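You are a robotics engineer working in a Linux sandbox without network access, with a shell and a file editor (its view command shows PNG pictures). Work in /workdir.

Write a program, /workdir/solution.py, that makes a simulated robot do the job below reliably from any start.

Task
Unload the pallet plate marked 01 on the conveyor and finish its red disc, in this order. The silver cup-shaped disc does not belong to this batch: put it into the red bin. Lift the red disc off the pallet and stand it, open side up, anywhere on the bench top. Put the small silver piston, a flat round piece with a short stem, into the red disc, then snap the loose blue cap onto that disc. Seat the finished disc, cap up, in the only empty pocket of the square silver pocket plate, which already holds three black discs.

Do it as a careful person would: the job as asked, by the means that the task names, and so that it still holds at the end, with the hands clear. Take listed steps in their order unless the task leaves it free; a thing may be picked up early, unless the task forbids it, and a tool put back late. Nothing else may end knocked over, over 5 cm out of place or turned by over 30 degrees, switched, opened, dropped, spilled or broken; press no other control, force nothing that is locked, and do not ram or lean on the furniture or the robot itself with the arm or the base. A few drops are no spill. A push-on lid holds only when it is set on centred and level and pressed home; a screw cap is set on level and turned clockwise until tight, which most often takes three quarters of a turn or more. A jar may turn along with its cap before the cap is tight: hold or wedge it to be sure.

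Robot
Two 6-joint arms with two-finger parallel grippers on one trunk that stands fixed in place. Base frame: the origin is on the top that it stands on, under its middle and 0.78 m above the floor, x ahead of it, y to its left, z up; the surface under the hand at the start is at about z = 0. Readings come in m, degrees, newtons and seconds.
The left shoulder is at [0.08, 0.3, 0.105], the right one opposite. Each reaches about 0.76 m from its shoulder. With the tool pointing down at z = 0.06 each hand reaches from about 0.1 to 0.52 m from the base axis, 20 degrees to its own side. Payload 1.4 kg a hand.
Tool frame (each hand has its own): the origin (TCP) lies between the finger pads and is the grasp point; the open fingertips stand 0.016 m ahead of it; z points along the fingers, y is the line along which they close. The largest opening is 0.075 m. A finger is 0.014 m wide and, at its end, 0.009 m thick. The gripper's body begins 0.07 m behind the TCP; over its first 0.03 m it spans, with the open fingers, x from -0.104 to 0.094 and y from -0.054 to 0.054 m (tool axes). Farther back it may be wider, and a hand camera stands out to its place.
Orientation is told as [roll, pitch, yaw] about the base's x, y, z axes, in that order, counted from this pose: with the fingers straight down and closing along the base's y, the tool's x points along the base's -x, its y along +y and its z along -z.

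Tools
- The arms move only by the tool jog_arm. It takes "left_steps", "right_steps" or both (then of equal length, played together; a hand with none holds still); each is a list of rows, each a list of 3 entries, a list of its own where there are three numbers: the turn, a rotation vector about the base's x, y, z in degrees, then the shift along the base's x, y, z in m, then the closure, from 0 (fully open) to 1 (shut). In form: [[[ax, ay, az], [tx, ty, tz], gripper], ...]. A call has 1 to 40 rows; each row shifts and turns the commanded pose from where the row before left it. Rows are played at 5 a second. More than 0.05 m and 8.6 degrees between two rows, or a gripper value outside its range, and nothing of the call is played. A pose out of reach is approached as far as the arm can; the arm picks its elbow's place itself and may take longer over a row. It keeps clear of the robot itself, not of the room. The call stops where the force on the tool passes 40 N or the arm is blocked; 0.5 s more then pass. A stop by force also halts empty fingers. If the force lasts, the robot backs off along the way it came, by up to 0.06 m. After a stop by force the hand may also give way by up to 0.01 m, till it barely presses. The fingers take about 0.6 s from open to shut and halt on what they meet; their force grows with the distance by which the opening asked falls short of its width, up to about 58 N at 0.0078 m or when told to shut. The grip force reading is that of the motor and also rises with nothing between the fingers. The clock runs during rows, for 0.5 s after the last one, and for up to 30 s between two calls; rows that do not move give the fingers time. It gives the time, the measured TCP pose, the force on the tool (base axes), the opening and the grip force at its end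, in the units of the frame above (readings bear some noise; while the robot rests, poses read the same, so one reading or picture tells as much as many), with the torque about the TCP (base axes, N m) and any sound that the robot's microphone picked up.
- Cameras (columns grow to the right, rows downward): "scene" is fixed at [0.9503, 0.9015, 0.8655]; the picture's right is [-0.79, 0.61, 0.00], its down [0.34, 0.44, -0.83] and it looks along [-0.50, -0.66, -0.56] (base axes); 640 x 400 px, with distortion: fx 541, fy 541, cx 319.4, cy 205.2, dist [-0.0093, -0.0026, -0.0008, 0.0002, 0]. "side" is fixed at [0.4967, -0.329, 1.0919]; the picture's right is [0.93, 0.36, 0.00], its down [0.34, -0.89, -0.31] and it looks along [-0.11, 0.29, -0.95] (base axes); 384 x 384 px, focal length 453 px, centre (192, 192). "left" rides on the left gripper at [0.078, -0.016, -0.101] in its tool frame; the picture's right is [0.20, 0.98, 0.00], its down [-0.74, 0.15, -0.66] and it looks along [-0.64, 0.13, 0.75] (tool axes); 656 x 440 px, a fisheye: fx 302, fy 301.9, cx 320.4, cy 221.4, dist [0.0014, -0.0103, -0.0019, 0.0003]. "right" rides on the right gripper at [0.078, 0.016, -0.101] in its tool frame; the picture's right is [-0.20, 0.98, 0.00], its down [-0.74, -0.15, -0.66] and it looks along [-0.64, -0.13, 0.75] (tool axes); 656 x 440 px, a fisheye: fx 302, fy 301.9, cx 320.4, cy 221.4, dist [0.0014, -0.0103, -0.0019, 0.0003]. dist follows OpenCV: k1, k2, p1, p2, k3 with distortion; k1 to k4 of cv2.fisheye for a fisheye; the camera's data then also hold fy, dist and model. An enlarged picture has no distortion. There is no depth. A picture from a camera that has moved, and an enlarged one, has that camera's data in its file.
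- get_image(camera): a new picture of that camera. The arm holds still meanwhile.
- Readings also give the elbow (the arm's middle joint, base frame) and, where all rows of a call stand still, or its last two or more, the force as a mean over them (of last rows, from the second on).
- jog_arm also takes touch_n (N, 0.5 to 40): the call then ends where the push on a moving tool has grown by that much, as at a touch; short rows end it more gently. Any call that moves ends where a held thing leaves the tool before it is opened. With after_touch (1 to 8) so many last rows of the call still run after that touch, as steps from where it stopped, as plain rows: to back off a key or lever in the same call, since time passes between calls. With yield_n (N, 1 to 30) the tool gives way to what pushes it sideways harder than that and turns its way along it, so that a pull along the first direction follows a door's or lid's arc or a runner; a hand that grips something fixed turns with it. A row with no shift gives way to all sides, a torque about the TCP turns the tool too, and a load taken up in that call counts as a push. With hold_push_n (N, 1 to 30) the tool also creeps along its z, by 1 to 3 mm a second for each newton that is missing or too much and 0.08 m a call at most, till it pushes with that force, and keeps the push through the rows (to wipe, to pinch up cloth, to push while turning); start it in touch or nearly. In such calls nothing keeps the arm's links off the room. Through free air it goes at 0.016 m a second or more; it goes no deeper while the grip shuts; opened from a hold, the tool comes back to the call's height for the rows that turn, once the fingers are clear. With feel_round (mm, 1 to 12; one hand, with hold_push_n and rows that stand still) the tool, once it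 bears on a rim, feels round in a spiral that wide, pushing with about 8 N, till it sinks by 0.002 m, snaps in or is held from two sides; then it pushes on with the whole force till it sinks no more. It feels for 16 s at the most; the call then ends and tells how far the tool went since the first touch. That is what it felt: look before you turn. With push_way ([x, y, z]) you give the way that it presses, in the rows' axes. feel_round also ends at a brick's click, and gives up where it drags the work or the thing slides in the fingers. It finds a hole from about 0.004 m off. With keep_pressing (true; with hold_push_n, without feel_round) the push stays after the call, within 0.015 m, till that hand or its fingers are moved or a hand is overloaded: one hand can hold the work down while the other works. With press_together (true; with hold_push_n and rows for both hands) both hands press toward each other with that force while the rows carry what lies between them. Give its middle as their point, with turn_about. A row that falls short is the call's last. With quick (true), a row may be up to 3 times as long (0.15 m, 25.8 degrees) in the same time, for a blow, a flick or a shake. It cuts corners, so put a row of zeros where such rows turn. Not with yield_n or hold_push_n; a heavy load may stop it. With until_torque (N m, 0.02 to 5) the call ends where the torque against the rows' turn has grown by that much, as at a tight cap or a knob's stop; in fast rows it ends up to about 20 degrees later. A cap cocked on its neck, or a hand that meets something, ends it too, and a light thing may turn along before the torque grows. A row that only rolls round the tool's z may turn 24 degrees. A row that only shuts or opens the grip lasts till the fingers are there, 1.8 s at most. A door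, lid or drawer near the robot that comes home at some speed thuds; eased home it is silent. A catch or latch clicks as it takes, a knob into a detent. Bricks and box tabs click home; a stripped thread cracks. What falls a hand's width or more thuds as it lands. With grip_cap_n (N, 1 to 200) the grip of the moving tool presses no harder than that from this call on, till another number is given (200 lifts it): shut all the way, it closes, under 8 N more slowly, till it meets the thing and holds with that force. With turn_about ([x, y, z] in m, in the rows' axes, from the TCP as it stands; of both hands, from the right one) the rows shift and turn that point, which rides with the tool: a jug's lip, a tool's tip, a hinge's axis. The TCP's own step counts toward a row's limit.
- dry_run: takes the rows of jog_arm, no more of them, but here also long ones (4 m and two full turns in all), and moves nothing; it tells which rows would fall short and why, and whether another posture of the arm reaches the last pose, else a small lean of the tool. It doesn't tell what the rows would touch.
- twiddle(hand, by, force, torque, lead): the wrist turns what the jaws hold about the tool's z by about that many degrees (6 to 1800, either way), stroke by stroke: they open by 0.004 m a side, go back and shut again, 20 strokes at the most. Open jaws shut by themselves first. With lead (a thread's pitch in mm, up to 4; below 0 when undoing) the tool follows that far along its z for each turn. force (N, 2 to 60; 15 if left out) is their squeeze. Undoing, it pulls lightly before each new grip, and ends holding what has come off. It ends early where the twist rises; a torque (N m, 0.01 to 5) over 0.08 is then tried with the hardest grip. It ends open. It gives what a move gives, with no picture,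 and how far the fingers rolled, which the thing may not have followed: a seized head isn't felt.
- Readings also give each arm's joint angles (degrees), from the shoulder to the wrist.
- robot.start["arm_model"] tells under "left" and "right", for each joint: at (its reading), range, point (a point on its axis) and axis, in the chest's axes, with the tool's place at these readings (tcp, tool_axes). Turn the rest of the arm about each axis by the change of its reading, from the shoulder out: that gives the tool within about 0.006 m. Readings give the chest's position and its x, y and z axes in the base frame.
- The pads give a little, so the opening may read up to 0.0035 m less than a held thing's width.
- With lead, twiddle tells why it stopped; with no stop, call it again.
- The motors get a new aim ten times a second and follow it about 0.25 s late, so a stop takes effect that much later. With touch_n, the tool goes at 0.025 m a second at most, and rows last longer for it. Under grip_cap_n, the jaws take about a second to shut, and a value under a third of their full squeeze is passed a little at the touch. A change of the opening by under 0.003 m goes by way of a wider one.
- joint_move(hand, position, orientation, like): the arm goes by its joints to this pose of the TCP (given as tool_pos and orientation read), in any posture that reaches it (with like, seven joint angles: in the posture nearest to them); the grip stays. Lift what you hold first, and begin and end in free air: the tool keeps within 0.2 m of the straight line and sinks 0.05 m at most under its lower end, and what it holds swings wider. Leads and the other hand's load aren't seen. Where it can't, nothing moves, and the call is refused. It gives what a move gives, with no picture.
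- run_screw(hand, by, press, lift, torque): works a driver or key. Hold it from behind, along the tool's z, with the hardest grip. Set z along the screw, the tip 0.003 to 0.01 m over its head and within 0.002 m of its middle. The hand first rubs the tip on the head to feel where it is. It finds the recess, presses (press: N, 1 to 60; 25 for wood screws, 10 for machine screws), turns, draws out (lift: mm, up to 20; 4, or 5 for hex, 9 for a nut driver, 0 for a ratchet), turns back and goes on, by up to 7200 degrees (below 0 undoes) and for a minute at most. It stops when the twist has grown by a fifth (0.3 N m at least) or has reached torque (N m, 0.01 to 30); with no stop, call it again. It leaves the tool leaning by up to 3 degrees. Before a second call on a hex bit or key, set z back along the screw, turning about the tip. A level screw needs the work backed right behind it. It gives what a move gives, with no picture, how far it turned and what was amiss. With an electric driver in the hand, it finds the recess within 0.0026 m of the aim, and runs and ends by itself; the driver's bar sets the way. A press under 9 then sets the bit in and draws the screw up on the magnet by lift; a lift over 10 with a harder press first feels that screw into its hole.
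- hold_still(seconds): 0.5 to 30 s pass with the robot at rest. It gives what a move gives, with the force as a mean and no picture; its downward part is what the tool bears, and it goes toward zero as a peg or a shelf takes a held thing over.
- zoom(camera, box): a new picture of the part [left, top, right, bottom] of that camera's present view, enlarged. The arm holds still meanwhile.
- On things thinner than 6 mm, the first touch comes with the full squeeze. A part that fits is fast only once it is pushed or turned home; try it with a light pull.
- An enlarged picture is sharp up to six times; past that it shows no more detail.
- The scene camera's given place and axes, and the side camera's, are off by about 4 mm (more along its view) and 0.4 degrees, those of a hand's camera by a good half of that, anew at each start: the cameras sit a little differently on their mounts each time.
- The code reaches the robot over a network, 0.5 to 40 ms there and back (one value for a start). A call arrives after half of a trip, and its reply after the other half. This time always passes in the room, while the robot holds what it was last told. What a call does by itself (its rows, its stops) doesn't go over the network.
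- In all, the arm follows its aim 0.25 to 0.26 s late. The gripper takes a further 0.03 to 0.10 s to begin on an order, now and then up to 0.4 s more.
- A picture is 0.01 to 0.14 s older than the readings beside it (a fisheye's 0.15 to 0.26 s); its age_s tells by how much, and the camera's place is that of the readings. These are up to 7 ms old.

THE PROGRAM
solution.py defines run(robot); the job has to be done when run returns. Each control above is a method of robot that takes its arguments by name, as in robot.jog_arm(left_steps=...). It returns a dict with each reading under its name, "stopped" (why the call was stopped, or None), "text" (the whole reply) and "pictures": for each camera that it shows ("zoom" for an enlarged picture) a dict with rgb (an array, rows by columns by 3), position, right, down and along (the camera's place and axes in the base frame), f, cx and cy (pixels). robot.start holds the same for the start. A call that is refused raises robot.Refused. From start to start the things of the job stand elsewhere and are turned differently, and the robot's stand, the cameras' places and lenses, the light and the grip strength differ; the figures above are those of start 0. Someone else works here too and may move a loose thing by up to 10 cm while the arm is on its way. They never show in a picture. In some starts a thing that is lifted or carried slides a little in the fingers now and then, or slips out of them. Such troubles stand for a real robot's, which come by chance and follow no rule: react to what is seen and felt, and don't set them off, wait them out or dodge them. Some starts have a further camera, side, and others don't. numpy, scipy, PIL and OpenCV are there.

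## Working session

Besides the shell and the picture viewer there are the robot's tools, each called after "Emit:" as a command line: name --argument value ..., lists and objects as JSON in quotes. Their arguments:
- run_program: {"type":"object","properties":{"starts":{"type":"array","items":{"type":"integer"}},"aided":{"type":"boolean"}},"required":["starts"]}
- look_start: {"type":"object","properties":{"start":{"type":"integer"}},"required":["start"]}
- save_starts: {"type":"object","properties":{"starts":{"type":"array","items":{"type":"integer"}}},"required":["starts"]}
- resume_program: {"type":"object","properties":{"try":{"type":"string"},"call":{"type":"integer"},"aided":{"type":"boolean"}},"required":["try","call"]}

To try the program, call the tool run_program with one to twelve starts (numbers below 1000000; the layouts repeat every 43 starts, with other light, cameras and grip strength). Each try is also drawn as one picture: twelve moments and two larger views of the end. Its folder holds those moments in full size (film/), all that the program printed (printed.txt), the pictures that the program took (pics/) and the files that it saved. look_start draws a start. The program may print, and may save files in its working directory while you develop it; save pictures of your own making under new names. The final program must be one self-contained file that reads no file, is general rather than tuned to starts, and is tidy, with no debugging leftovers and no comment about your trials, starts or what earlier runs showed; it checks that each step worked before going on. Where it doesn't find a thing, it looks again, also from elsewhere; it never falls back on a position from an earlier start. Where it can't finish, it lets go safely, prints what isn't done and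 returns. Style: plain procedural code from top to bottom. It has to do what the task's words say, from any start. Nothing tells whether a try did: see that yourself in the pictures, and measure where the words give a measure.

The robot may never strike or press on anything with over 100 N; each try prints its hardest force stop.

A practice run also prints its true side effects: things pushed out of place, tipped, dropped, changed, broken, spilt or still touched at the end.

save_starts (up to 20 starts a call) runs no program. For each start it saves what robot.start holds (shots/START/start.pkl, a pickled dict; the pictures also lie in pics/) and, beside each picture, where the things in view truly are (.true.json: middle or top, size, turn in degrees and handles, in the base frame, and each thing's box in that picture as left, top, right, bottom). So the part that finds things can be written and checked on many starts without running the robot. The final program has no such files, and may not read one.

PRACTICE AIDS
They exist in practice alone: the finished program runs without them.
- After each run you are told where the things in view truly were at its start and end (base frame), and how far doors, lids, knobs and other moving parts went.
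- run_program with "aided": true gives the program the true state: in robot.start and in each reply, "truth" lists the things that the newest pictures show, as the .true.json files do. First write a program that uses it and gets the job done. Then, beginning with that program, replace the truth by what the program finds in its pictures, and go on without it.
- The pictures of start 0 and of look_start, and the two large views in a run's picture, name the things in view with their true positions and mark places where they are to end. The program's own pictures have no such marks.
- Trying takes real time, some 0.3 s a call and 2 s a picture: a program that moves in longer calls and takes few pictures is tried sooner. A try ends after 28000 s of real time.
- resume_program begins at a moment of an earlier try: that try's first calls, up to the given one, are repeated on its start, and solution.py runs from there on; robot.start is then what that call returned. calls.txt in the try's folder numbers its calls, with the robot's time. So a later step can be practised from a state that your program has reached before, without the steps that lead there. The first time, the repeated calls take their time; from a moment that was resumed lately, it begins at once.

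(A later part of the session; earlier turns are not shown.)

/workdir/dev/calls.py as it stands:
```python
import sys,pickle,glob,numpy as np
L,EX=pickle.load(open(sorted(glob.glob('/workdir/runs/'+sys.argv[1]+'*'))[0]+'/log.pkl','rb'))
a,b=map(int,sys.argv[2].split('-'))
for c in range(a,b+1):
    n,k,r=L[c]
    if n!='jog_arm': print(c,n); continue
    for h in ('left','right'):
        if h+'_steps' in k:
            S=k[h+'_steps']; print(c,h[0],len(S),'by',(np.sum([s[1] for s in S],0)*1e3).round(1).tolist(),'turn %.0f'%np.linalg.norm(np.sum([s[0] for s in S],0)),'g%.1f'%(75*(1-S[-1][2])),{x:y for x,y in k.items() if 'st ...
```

```bash
cd /workdir && head -40 runs/043_start57/out.txt | cut -c1-200; cat dev/ov.py | head -30
```

```text
2 confirm left red disc on the pallet None [(0.97, [515.0, 108.0, 148.0])]
3    fit l red disc on the pallet 0.943 [517.6, 107.6, 146.5] ax [-0.1, 1.9] d [2.5, -0.4, -1.1] err [4, -3, -2] 0
3      -> [517.3, 116.6, 148.3] offset [0.0, -0.0, 0.0, -0.2, 1.5, 1.1, -0.2]
3 confirm left bin None [(0.87, [265.0, -339.0, 0.0])]
3 confirm left pocket None []
3 confirm left cap None []
3 confirm left piston None [(0.9, [213.0, 173.0, 0.0]), (0.63, [197.0, -183.0, 0.0]), (0.51, [82.0, -214.0, 0.0])]
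4    fit l piston 0.917 [212.4, 173.7, -2.5] ax [-0.2, -0.1] d [-0.2, 0.9, -2.5] err [-1, 2, -3] 0
4      -> [211.7, 173.8, -0.6] offset [0.0, -0.0, 0.0, -0.2, 1.5, 1.1, -0.2]
5 confirm right pocket None []
5 confirm right cap None []
7 confirm left pocket None [(0.57, [350.0, 768.0, 8.0]), (0.52, [677.0, 94.0, 8.0]), (0.51, [667.0, 430.0, 8.0])]
8    fit l pocket 0.979 [344.6, 752.2, 16.4] ax [0.8, 0.4] d [-5.8, -16.3, 8.4] err [48, 761, 8] None
8    empty [-0.1, 0.01, 0.07]
8      -> [347.0, 759.2, 12.6] offset [0.0, -0.0, 0.0, -0.2, 1.5, 1.1, -0.2]
8 confirm left cap None []
9 confirm right cap None [(0.55, [347.0, -18.0, 23.0])]
10    fit r cap 1.0 [349.5, -14.2, 20.3] ax [4.0, 0.6] d [2.8, 3.7, -2.4] err [-13, -5, -7] 0
12 confirm left cap None []
13 confirm right cap None [(0.72, [356.0, -28.0, 14.0])]
14    fit r cap 1.0 [357.2, -26.9, 13.6] ax [3.1, 2.5] d [1.0, 1.6, -0.1] err [157, 175, 14] 0
15       # right hand out of reach, approached as far as the arm can: row 3 (row 3: joint 4 at its end (1 is at the shoulder); short by 0.009 m and 5.0 degrees)
16 confirm left cap None []
17 confirm right cap None [(0.31, [400.0, -7.0, -34.0]), (0.05, [210.0, -223.0, -48.0])]
18    fit r cap 0.996 [356.4, -26.3, 15.5] ax [3.6, 2.1] d [-43.6, -19.6, 49.9] err [-7, -17, -11] 0
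19    fit r cap 1.0 [191.0, -219.5, 4.7] ax [3.4, 0.6] d [-19.4, 3.7, 52.4] err [-9, -18, 5] 0
19      -> [212.3, -211.1, 1.3] offset [0.0, 0.2, 0.0, 0.3, -2.8, 2.1, -0.1]
19 ===== discard_silver_disc
21 plan left 30 [0] 0.189 0.099 
23 confirm left red disc on the pallet [517.3, 116.6, 148.3] [(0.98, [517.0, 114.0, 148.0])]
24    fit l red disc on the pallet 0.977 [516.5, 115.4, 148.5] ax [0.3, 0.1] d [-0.6, 1.2, 0.5] err [2, 4, 0] 0
24      -> [517.4, 115.2, 149.0] offset [0.0, -0.0, 0.0, -0.2, 1.3, 1.1, -0.4]
25 plan left 30 [0] 0.189 0.099 
25 confirm left silver disc on the pallet None [(0.52, [519.0, -13.0, 149.0]), (0.32, [628.0, 171.0, 149.0]), (0.31, [641.0, 121.0, 149.0])]
26    fit l silver disc on the pallet 0.918 [515.3, -7.9, 151.4] ax [0.3, 0.0] d [-4.1, 5.0, 2.4] err [1, 7, 2] 0
26      -> [516.4, -7.7, 149.8] offset [0.0, 0.1, 0.0, -0.1, 1.1, 1.2, -0.5]
28 plan right 40 [0] 0.258 0.108 
30 confirm right red disc on the pallet [517.4, 115.2, 149.0] [(0.82, [527.0, 101.0, 142.0])]
31    fit r red disc on the pallet 0.989 [528.7, 103.2, 141.7] ax [0.3, 0.9] d [1.5, 2.6, 0.1] err [15, -8, -7] 0
31      -> [529.6, 105.3, 148.4] offset [0.0, -0.2, 0.0, 0.3, -3.1, 1.9, 0.5]
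# overlay of a run's pictures: python dev/ov.py RUN [first last] [cols] [scale]
import sys
exec(open('/workdir/dev/off.py').read())
run=sys.argv[1]; run=run if '/' in run else sorted(glob.glob('/workdir/runs/'+run+'*'))[0]
sel=sys.argv[2] if len(sys.argv)>2 else '0-9999'
want=set()
for p in sel.split(','):
    a=p.split('-'); want|=set(range(int(a[0]),int(a[-1])+1))
cols=int(sys.argv[3]) if len(sys.argv)>3 else 4; sc=float(sys.argv[4]) if len(sys.argv)>4 else .5
L,EX=pickle.load(open(run+'/log.pkl','rb'))
files=[f for f in sorted(glob.glob(run+'/pics/*.png')) if not os.path.basename(f).startswith('000_')]
ims=[];i=0
for n,(name,k,r) in enumerate(L):
    if name in('get_image','zoom'):
        f=files[i]; i+=1
        if n not in want: continue
        im=cv2.imread(f); txt=f'{n} {k["camera"]}'
        for c,tag,e in EX:
            if c==n and tag=='fit':
                for p in e['px']: cv2.circle(im,(int(p[0]*8),int(p[1]*8)),10,(0,255,0),-1,cv2.LINE_AA,3)
                txt+=f' {e["label"][:12]} {e["fit"]:.2f}'
        if k['camera'] in HANDS: im=np.ascontiguousarray(im[::-1,::-1])
        cv2.putText(im,txt,(5,24),0,.8,(0,0,0),4); cv2.putText(im,txt,(5,24),0,.8,(0,255,255),2)
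        ims.append(im)
tile(ims,cols,'a.png',sc); print(len(ims))
```

```bash
cd /workdir && awk '$1>=246' runs/043_start132/out.txt | cut -c1-170 | grep -v "^[0-9]* *->\|empty\|confirm" | awk '$1<272 || ($1>336 && $1<355) || $1>422'; python dev/calls.py 043_start132 251-266 | cut -c1-170
```

```text
246 plan right 45 [-30] 1.341 1.161 
249    fit r pocket 1.0 [537.0, -34.2, 9.9] ax [-0.0, 0.1] d [-2.1, 0.9, 1.9] err [-7, -7, 2] None
251    fit r held finished disc 0.947 [527.5, -34.0, 46.0] ax [-12.4, 1.0] d [-0.8, -0.2, 0.4] err [-6, -5, 7] 11
251    fit r pocket 0.926 [535.1, -32.1, 10.2] ax [0.8, 0.0] d [-3.5, 2.3, 1.3] err [-9, -5, 2] None
251 line up [-9.4, -2.2, 35.9] lean 12.434
252       # stopped in row 3 (right hand): the force on the tool changed by as much as was asked; the commanded pose now lies on the row's line, as far along as the tool 
252 BUMP overhang
265       # stopped in row 1 (right hand): the force on the tool changed by as much as was asked; the commanded pose now lies on the row's line, as far along as the tool 
266       # stopped in row 7 (right hand): the force on the tool changed by as much as was asked; the commanded pose now lies on the row's line, as far along as the tool 
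267       # stopped in row 7 (right hand): the force on the tool changed by as much as was asked; the commanded pose now lies on the row's line, as far along as the tool 
270 in pocket [-5.1, -1.3, 11.1] 4.5
337 plan left 40 [30] 3.661 3.511 
340    fit l pocket 0.947 [554.9, -23.4, 9.5] ax [-0.4, -0.3] d [1.4, 1.8, 1.6] err [11, 4, 1] None
342    fit l held finished disc 0.821 [548.4, -20.6, 47.1] ax [-12.8, 0.0] d [-1.1, -0.1, -0.0] err [13, 3, 5] 12
342    fit l pocket 0.947 [554.0, -23.2, 8.5] ax [0.3, -0.3] d [-2.0, 0.1, -0.1] err [10, 4, 1] None
342 line up [-7.0, 2.5, 38.8] lean 12.921
343       # stopped in row 2 (left hand): the force on the tool changed by as much as was asked; the commanded pose now lies on the row's line, as far along as the tool g
343 BUMP overhang
345       # stopped in row 3 (left hand): the force on the tool changed by as much as was asked; the commanded pose now lies on the row's line, as far along as the tool g
346       # stopped in row 2 (left hand): the force on the tool changed by as much as was asked; the commanded pose now lies on the row's line, as far along as the tool g
348       # stopped in row 8 (left hand): the force on the tool changed by as much as was asked; the commanded pose now lies on the row's line, as far along as the tool g
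349       # stopped in row 7 (left hand): the force on the tool changed by as much as was asked; the commanded pose now lies on the row's line, as far along as the tool g
350       # stopped in row 13 (left hand): the force on the tool changed by as much as was asked; the commanded pose now lies on the row's line, as far along as the tool 
353 in pocket [-24.9, 1.1, 18.1] 0.0
423 plan right 45 [-30] 2.33 2.15 
426    fit r pocket 0.989 [536.8, -34.5, 11.6] ax [-0.1, 0.0] d [-4.6, 0.6, 3.6] err [-7, -7, 4] None
428    fit r held finished disc 0.953 [528.8, -35.3, 45.1] ax [-12.8, 0.5] d [-1.5, -0.1, 0.9] err [-5, -6, 9] 12
428    fit r pocket 0.863 [532.4, -33.6, 13.0] ax [1.0, 0.3] d [-7.4, 1.2, 3.3] err [-12, -7, 5] None
428 line up [-7.5, -1.5, 32.9] lean 12.814
429       # stopped in row 2 (right hand): the force on the tool changed by as much as was asked; the commanded pose now lies on the row's line, as far along as the tool 
429 BUMP overhang
434       # stopped in row 3 (right hand): the force on the tool changed by as much as was asked; the commanded pose now lies on the row's line, as far along as the tool 
436       # stopped in row 13 (right hand): the force on the tool changed by as much as was asked; the commanded pose now lies on the row's line, as far along as the tool
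437       # stopped in row 8 (right hand): the force on the tool changed by as much as was asked; the commanded pose now lies on the row's line, as far along as the tool 
438       # stopped in row 10 (right hand): the force on the tool changed by as much as was asked; the commanded pose now lies on the row's line, as far along as the tool
441 in pocket [-3.3, -0.4, 10.5] 0.0
444    fit r seated disc 0.822 [537.5, -31.6, 13.0] ax [-1.1, 0.1] d [0.9, 2.5, 1.2] err [-8, -6, 5] 0
444    seated -0.012 0.736 2.046 1.119
445    TRUE [('disc', [0.562, -0.339, 0.016], 0), ('disc', [0.545, -0.026, 0.021], 0), ('piston', [0.546, -0.026, 0.021], 0), ('cap', [0.545, -0.026, 0.033], 0), ('cap', 
446 real 874.279 cpu 120.543
251 zoom
252 r 4 by [14.2, 2.1, -21.0] turn 0 g0.0 {'touch_n': 14} [525.7, -22.7, 74.8] [6.3, -59.3, -7.2] F [2.2, 3.0, 1.2] w39.0 24.3 stopped in row 3 (
253 r 6 by [-8.0, 0.1, 0.0] turn 0 g0.0 {} [517.9, -22.1, 71.7] [5.6, -58.6, -6.1] F [3.7, 2.6, -0.8] w39.0 23.6 
254 r 3 by [4.1, 2.0, -9.7] turn 1 g0.0 {'touch_n': 14} [520.2, -20.4, 64.3] [7.7, -57.5, -7.3] F [-1.3, -0.2, 1.4] w39.0 23.5 
255 r 2 by [1.2, 0.2, -1.5] turn 0 g0.0 {'touch_n': 14} [520.7, -20.5, 62.1] [7.5, -57.4, -7.2] F [-3.2, -2.5, 0.1] w39.0 24.1 
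256 r 2 by [0.9, 0.2, -0.1] turn 0 g0.0 {'touch_n': 14} [521.8, -19.3, 63.2] [8.3, -57.9, -7.8] F [-0.1, 0.1, 0.7] w39.0 24.4 
257 r 2 by [0.1, -0.6, -0.7] turn 0 g0.0 {'touch_n': 14} [522.4, -19.2, 62.6] [8.2, -57.7, -8.0] F [-3.4, -2.8, -0.7] w39.0 23.9 
258 r 2 by [-0.3, -0.6, -0.3] turn 0 g0.0 {'touch_n': 14} [522.3, -19.3, 62.3] [8.1, -57.7, -7.9] F [-0.1, 0.4, 0.7] w39.0 24.1 
259 r 3 by [10.8, -1.3, -2.1] turn 0 g0.0 {'touch_n': 14} [531.6, -22.4, 60.8] [7.6, -58.0, -8.5] F [-10.3, -3.3, 1.6] w39.0 23.9 
260 r 2 by [1.0, 1.2, -0.5] turn 1 g0.0 {'touch_n': 14} [532.9, -22.3, 61.6] [7.4, -58.2, -8.3] F [-13.0, -0.8, 2.9] w39.0 23.7 
261 r 2 by [0.1, 1.1, -1.0] turn 1 g0.0 {'touch_n': 14} [533.7, -22.2, 61.7] [7.5, -58.3, -8.5] F [-10.7, -0.3, 3.9] w39.0 24.0 
262 r 2 by [-0.4, 1.0, -1.1] turn 1 g0.0 {'touch_n': 14} [533.5, -22.1, 61.1] [7.5, -58.5, -8.4] F [-7.7, -0.3, 3.3] w39.0 24.6 
263 r 2 by [-0.2, 1.0, -0.7] turn 1 g0.0 {'touch_n': 14} [533.3, -21.9, 61.0] [7.6, -58.2, -8.4] F [-13.5, -3.1, 3.1] w39.0 24.7 
264 r 2 by [-0.1, 0.9, -0.6] turn 1 g0.0 {'touch_n': 14} [533.7, -21.7, 61.3] [7.6, -58.2, -8.4] F [-19.8, 0.6, 7.8] w39.0 24.2 
265 r 13 by [0.1, 0.1, -11.1] turn 0 g0.0 {'touch_n': 6} [532.7, -21.8, 62.1] [7.1, -58.4, -8.4] F [-3.3, 0.9, 1.5] w39.0 24.0 stopped in row 1 (
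266 r 13 by [1.1, 0.2, -11.9] turn 1 g0.0 {'touch_n': 8} [533.9, -21.3, 62.0] [7.4, -58.8, -8.8] F [-5.2, 0.2, -0.3] w39.0 23.6 stopped in row 7 (
```

```bash
cd /workdir; ls; wc -l src/*; cat build.sh; cat dev/sub.py
```

```text
build.sh
dev
pics
runs
shots
solution.py
src
src_028
start0
tmp
   47 src/dbg.py
   77 src/p0_head.py
  249 src/p1_move.py
  332 src/p2_see.py
  123 src/p3_spot.py
  189 src/p4_plan.py
  173 src/p5_find.py
  226 src/p6_hand.py
  247 src/p7_steps.py
   48 src/p9_job.py
   12 src/s1.py
 1723 total
cd /workdir; cat src/p?_*.py $1 src/dbg.py > solution.py; python -c "import ast;ast.parse(open('solution.py').read())"; python -m pyflakes solution.py 2>/dev/null | grep -v redefinition
def sub(f,a,b):
    f='/workdir/src/'+[n for n in __import__('os').listdir('/workdir/src') if n.startswith(f)][0]
    s=open(f).read(); assert s.count(a)==1,(f,a,s.count(a)); open(f,'w').write(s.replace(a,b))
def func(f,name,new):
    import re
    f='/workdir/src/'+[n for n in __import__('os').listdir('/workdir/src') if n.startswith(f)][0]
    s=open(f).read(); m=re.search(r'^def '+name+r'\(.*?(?=\n\n\n|\Z)',s,re.S|re.M); assert m,name
    open(f,'w').write((s[:m.start()]+new.strip('\n')+s[m.end():]).replace('\n\n\n\n\n\n','\n\n\n').rstrip('\n')+'\n')
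```

```bash
cd /workdir; cat src/p0_*.py src/p1_*.py
```

```text
"""Unload pallet 01, finish its red disc and seat it in the pocket plate.

The arms' readings are off by some degrees, so every thing is measured with the
camera of the hand that is about to handle it, and every sighting of an upright
thing also refines that arm's joint offsets. Lengths are in m unless a name or a
table says mm.
"""
from types import SimpleNamespace

import cv2
import numpy as np
from scipy import ndimage
from scipy.optimize import least_squares, minimize
from scipy.spatial.transform import Rotation

MM = 1e-3
UP = np.array([0.0, 0.0, 1.0])
FLAT = np.array([1.0, 1.0, 0.0])
STILL = np.zeros(3)
HANDS = ("left", "right")
OUTWARD = {"left": 1, "right": -1}
FULL_OPENING = 0.075
TURNING_JOINTS = [0, 1, 3, 4, 5, 6]
OFFSET_SPREAD = np.array([0.6, 1.2, 1.2, 2.0, 2.0, 1.5])

LENS_ANGLE = 1.07
# Cuts through a finger, generous enough to mask it in pictures: z, front x, back x, thickness (mm).
FINGER_COVER = [(18, -8, 9, 5), (-12, -32, 9, 11), (-60, -80, 10, 30), (-70, -106, 10, 36)]

# The outline of the shut fingers as their camera sees it, on the tool's plane x = 0: z and half width (mm).
FINGER_OUTLINE = [(-30, 17.5), (-5, 7.2), (25.3, 2.0)]
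# The shifts square to its view of them by which a camera may be off its given place.
CAMERA_SHIFTS = MM * np.mgrid[-7:7.1:0.25, -7:7.1:0.25].reshape(2, -1).T @ [[0, 1, 0], [0.85, 0, 0.53]]

CELL = 0.004
CELLS = np.stack(np.meshgrid(np.arange(-0.1, 0.8, CELL), np.arange(-0.9, 0.9, CELL), [0.0], indexing="ij"), -1)[:, :, 0]

PALLET_SEAT, OFF_BENCH = 0.149, 0.009
PLATE_TOP, POCKET_FLOOR, POCKET_PITCH = 0.015, 0.008, 0.066
BIN_PROFILE, BIN_HALF_WIDTH = [(-0.075, 0), (-0.075, 0.05), (0, 0.05), (0.075, 0.025), (0.075, 0)], 0.05
SEAT_PITCH = 0.126

GRIP_POINT = np.array([0.0, 0.0, 0.011])
# Cuts through a finger: z, front x, thickness (mm).
FINGER_CUTS = [(16, -8, 9), (4, -24, 10), (-12, -38, 11), (-24, -48, 15), (-36, -59, 20), (-48, -75, 25), (-58, -106, 30)]
# The rest of the hand, camera and wrist: x, z, half width (mm).
BODY_CUTS = [(-106, -68, 52), (-106, -92, 52), (-50, -68, 52), (10, -68, 52), (10, -92, 52), (-100, -110, 30),
             (-73, -150, 30), (-130, -170, 30), (45, -100, 25), (77, -110, 34), (92, -94, 34), (104, -110, 34)]
# The pallet, the conveyor, its control box and its emergency stop, from the middle of the pallet's near seats:
# (ahead, left, up) from and to.
CONVEYOR_BOXES = [((-0.028, -0.09, 0.135), (0.09, 0.09, 0.154)), ((-0.012, -0.14, 0.085), (0.09, 1.0, 0.145)),
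                  ((-0.16, 0.316, -0.05), (-0.045, 0.535, 0.062)), ((-0.095, 0.33, 0), (-0.055, 0.372, 0.09))]
LOW_CLUTTER, TALL_CLUTTER = 0.055, 0.09
HOVER = 0.105

# How each part is taken: its width, the opening to come in with, the fingertips' height over its foot,
# the height of what they feel for first (if anything) and the grip force; then, at the seat that it goes to,
# its foot's height over the seat's foot, the degrees by which it is tipped to go in and how far it is drawn back.
DISC_GRIP = SimpleNamespace(width=0.04, opening=0.062, tips=0.011, feel=None, force=25, over=0, tipping=0, draw=0)
PISTON_GRIP = SimpleNamespace(width=0.0074, opening=0.017, tips=0.0075, feel=0.006, force=50, over=0.02, tipping=21, draw=0.025)
CAP_GRIP = SimpleNamespace(width=0.04, opening=0.056, tips=0.002, feel=0.0, force=15, over=0.021, tipping=0, draw=0)
FINISHED_GRIP = SimpleNamespace(width=0.04, opening=0.056, tips=0.013, feel=None, force=25, over=0.004, tipping=12, draw=0.01)

# The moves that level the piston in the bore: degrees turned and mm drawn toward the arm.
LEVELLING = [(0, 0), (0, 1), (0, 4), (0, 4), (3, 3), (3, 2), (3, 2), (3, 2), (3, 2), (3, 2), (3, 1)]

# Round a thing's own place, so much of what the pictures show as not bare is no obstacle.
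CLEARED = {"piston": 0.021, "cap": 0.028, "bin": 0.06, "pocket": 0.06, "red disc": 0.045, "covered disc": 0.045,
           "finished disc": 0.045, "silver disc": 0.045}
LEAST_FIT = {"piston": 0.6, "pocket": 0.6, "silver disc": 0.6, "silver disc on the pallet": 0.6}
ALL_TILTS, MIDDLE_TILTS, SMALL_TILTS = range(-25, 56, 5), range(5, 36, 5), range(5, 26, 5)
SOME_RISK, MOST_RISK = 0.6, 1.8
GUARD_FORCE = 14
TRIES = 6
# For each look round: the bearings of the left and the right hand, and their tilt.
SWEEPS = [(-55, -30, 14), (-10, 25, 14), (25, 60, 14), (-5, 50, -8), (-55, -40, -8), (-35, -5, 14), (-80, -65, 14),
          (40, 5, -8), (55, 85, 14)]


# ---------------------------------------------------------------- geometry

def unit(v):
    return v / np.maximum(np.linalg.norm(v, axis=-1, keepdims=True), 1e-12)


def rotation(vector):
    return cv2.Rodrigues(np.asarray(vector, float))[0]


def turn_between(start, end):
    """The rotation vector that takes the axes start to the axes end."""
    return Rotation.from_matrix(end @ start.T).as_rotvec()


def tool_axes(yaw, tilt, roll=0.0):
    """Axes of a hand that faces yaw, its fingers tilted forward from straight down."""
    turn = Rotation.from_euler("xyz", [roll, -tilt, yaw], degrees=True)
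    return turn.as_matrix() @ np.diag([-1.0, 1.0, -1.0])


def heading(yaw):
    return np.array([np.cos(np.radians(yaw)), np.sin(np.radians(yaw)), 0.0])


def bearing(vector):
    return np.degrees(np.arctan2(vector[1], vector[0]))


def apart(a, b):
    """Level distance between two places."""
    return np.linalg.norm((np.asarray(a) - b) * FLAT, axis=-1)


def lean(axis):
    """Degrees between an axis and the vertical."""
    return np.degrees(np.arccos(np.clip(axis[2], -1, 1)))


def across(axis):
    """Two directions square to an axis and to each other."""
    first = unit(np.cross(axis, np.eye(3)[np.abs(axis).argmin()]))
    return first, np.cross(axis, first)


# -------------------------------------------------------------- kinematics

def arm_base(job, hand):
    return np.array(job.arms[hand]["point"][0]) * FLAT


def forward(job, hand, joints):
    """The TCP's place and axes at these joint angles, and each joint's point and axis."""
    arm = job.arms[hand]
    turn, shift, points, axes = np.eye(3), job.chest.copy(), [], []
    for i in TURNING_JOINTS:
        axis, point = unit(np.array(arm["axis"][i])), np.array(arm["point"][i])
        points.append(turn @ point + shift)
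        axes.append(turn @ axis)
        step = rotation(axis * np.radians(joints[i] - arm["at"][i]))
        shift = shift + turn @ (point - step @ point)
        turn = turn @ step
    return turn @ arm["tcp"] + shift, turn @ np.array(arm["tool_axes"]).T, np.array(points), np.array(axes)


def inverse(job, hand, pos, axes):
    """The joint angles that give this pose, near enough, and the degrees they keep from their limits."""
    arm, base = job.arms[hand], arm_base(job, hand)
    points, hinge, finger = np.array(arm["point"]), np.array(arm["axis"][6]), axes[:, 2]
    points[5] = points[6] + hinge * ((points[5] - points[6]) @ hinge)
    wrist = pos + axes @ arm["tool_axes"] @ (points[5] - arm["tcp"]) - job.chest - base
    out, side = heading(bearing(wrist)), heading(bearing(wrist) + 90)
    # In the arm's plane, as complex numbers whose angle grows downward.
    shoulder, upper, fore, last = np.diff([base, *points[[1, 3, 4, 5]]], axis=0) @ (heading(-OUTWARD[hand] * arm["at"][0]) - 1j * UP)
    dip = np.angle(finger @ (out - 1j * UP))
    target = wrist @ (out - 1j * UP) - shoulder - abs(last) * np.exp(1j * dip)
    bend = np.arccos(np.clip((abs(target) ** 2 - abs(upper) ** 2 - abs(fore) ** 2) / (2 * abs(upper * fore)), -1, 1))
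    lift = np.angle(target / (abs(upper) + abs(fore) * np.exp(1j * bend)))
    pitches = np.degrees([lift, bend, dip - lift - bend] - np.angle([upper, fore / upper, last / fore]))
    knuckle = unit(np.cross(finger, side))
    joints = np.array(arm["at"]) * [0, 1, 0, 1, 1, 0, 0] + [0, 0, 0, 0, 0, 90, 0]
    joints[[1, 3, 4]] += pitches
    joints[[0, 5, 6]] += OUTWARD[hand] * np.array([-bearing(wrist), np.degrees(np.arcsin(finger @ side)),
                                                   bearing(np.array([np.cross(knuckle, finger), -knuckle]) @ axes[:, 1])])
    low, high = np.array(arm["range"]).T + job.offset[hand]
    return joints, min(np.minimum(joints - low, high - joints)[TURNING_JOINTS].min(), np.degrees(bend) - 8)


def corrected(job, hand, joints, pos, axes, sign=1):
    """Where a frame that rides on the hand truly is, given where it is read; with sign -1, the other way round."""
    old_pos, old_axes = forward(job, hand, joints)[:2]
    new_pos, new_axes = forward(job, hand, joints + sign * job.offset[hand])[:2]
    turn = new_axes @ old_axes.T
    return new_pos + turn @ (pos - old_pos), turn @ axes


def read_pose(readings, hand):
    roll, pitch, yaw = readings[hand + "_orientation"]
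    return np.array(readings[hand + "_tool_pos"]), tool_axes(yaw, -pitch, roll)


def joint_angles(job, hand):
    return np.array(job.readings[hand + "_joint angles"])


def pose(job, hand):
    return corrected(job, hand, joint_angles(job, hand), *read_pose(job.readings, hand))


def opening(job, hand):
    return job.readings[hand + "_gripper_width"]


# ------------------------------------------------------------------ motion

def play(job, rows, **options):
    """Play the (turn, shift) rows of each hand, with the closure that it was last given."""
    count = max(len(some) for some in rows.values())
    steps = {hand + "_steps": [[np.degrees(turn).tolist(), np.asarray(shift).tolist(), job.closure[hand]]
                               for turn, shift in some + [(STILL, STILL)] * (count - len(some))]
             for hand, some in rows.items()}
    for first in range(0, count, 40):
        reply = job.robot.jog_arm(**{key: some[first:first + 40] for key, some in steps.items()}, **options)
        job.readings.update(reply)
        job.snapped |= "snap" in reply["text"]
        if reply["stopped"]:
            break
    return reply


def shift(job, hand, by, turn=STILL, step=0.02, **options):
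    """Move in a straight line from where the hand stands."""
    count = int(max(1, np.ceil(np.linalg.norm(by) / step), np.ceil(np.degrees(np.linalg.norm(turn)) / 4)))
    return play(job, {hand: [(turn / count, by / count)] * count + [(STILL, STILL)]}, **options)


def as_read(job, hand, pos, axes):
    """What the readings will be when the hand truly is at this pose."""
    return corrected(job, hand, inverse(job, hand, pos, axes)[0], pos, axes, sign=-1)


def swing_rows(job, hand, pos, axes, step, start=None):
    """Rows that take a hand to a pose, in an arc round its arm's base."""
    base = arm_base(job, hand)
    start_pos, start_axes = as_read(job, hand, *start) if start else read_pose(job.readings, hand)
    end_pos, end_axes = as_read(job, hand, pos, axes)
    swing = UP * np.radians(bearing(end_pos - base) - bearing(start_pos - base))
    stretch = rotation(-swing) @ (end_pos - base) - (start_pos - base)
    twist = turn_between(start_axes, rotation(-swing) @ end_axes)
    length = np.hypot(np.linalg.norm(stretch), abs(swing[2]) * max(apart(start_pos, base), apart(end_pos, base)))
    count = int(max(length / step, np.degrees(abs(swing[2]) + np.linalg.norm(twist)) / max(7, 200 * step))) + 1
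    path = [(rotation(swing * t) @ (start_pos - base + stretch * t), rotation(swing * t) @ rotation(twist * t))
            for t in np.linspace(0, 1, count + 1)]
    return [(turn_between(a[1], b[1]), b[0] - a[0]) for a, b in zip(path, path[1:])]


def move(job, hand, pos, axes, step=0.03, **options):
    return play(job, {hand: swing_rows(job, hand, pos, axes, step) + [(STILL, STILL)]}, **options)


def ease(job, hand, pos, axes, step=0.01):
    """Move to a pose close to other things, and tell whether nothing was in the way."""
    return not move(job, hand, pos, axes, step, touch_n=GUARD_FORCE)["stopped"]


def settle(job, hand, pos, axes, tolerance=0.001):
    """Ease to a pose and work off what the soft joints leave over; tells whether nothing was in the way."""
    clear, left = ease(job, hand, pos, axes), np.inf
    for _ in range(5):
        at, facing = pose(job, hand)
        before, left = left, np.linalg.norm((pos - at) * [1, 1, 0.5])
        if not clear or left < tolerance or left > max(0.003, 0.85 * before):
            break
        clear = not shift(job, hand, 0.65 * (pos - at), 0.5 * turn_between(facing, axes), touch_n=GUARD_FORCE)["stopped"]
    return clear and left < 0.003 + tolerance


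def lower(job, hand, by, force=6, step=0.001, clear=0.0):
    """Go straight down until the hand touches something, and tell whether it did.

    The joints' friction can feel like a touch, so a stop on the stretch that should be clear is tried again.
    """
    start, axes = pose(job, hand)
    for more in (0, 2, 4):
        stopped = move(job, hand, start - by * UP, axes, step=step, touch_n=force + more)["stopped"]
        if not stopped or start[2] - pose(job, hand)[0][2] > clear:
            break
    return bool(stopped)


def raise_by(job, hand, by, step=0.006):
    pos, axes = pose(job, hand)
    move(job, hand, pos + by * UP, axes, step=step)


def set_opening(job, hand, width):
    """Give the fingers a new aim; they go there with the hand's next rows."""
    job.closure[hand] = float(np.clip(1 - width / FULL_OPENING, 0, 1))


def station(job, hand, yaw, reach=0.22, height=0.2, tilt=14):
    """A raised pose near the arm's base, facing outward."""
    return arm_base(job, hand) + reach * heading(yaw) + height * UP, tool_axes(yaw, tilt)


def squeeze(job, hand, width, **options):
    """Open or shut the fingers where they are."""
    set_opening(job, hand, width)
    play(job, {hand: [(STILL, STILL)] * 5}, **options)


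def drawn_in(job, hand, pos, axes):
    """A pose near this one from which the arm can swing round clear of everything; loads are carried low."""
    base = arm_base(job, hand)
    height = 0.12 if job.held and job.held.hand == hand else np.clip(pos[2], 0.12, 0.24)
    return base + unit((pos - base) * FLAT) * np.clip(apart(pos, base), 0.2, 0.28) + height * UP, axes


def route_rows(job, hand, pos, axes, step=0.03):
    """Rows from where a hand hovers to a raised pose; a long way leads past the arm's base."""
    here = pose(job, hand)
    route = [(pos, axes)]
    if apart(here[0], pos) > 0.16:
        route = [drawn_in(job, hand, *here), drawn_in(job, hand, pos, axes)] + route
    return sum((swing_rows(job, hand, *end, step, start) for start, end in zip([None] + route, route)), []) + [(STILL, STILL)]


def parking(job, hand):
    return station(job, hand, 40 * OUTWARD[hand])


def park(job, hand):
    if np.linalg.norm(pose(job, hand)[0] - parking(job, hand)[0]) > 0.04:
        play(job, {hand: route_rows(job, hand, *parking(job, hand))})


def make_way(job, hand):
    park(job, "left" if hand == "right" else "right")


def travel(job, hand, pos, axes):
    """Take a hand to a raised pose, with the other one out of its way."""
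    job.busy = hand
    make_way(job, hand)
    play(job, {hand: route_rows(job, hand, pos, axes)})
    if np.linalg.norm(pose(job, hand)[0] - pos) > 0.006:
        move(job, hand, pos, axes)
```

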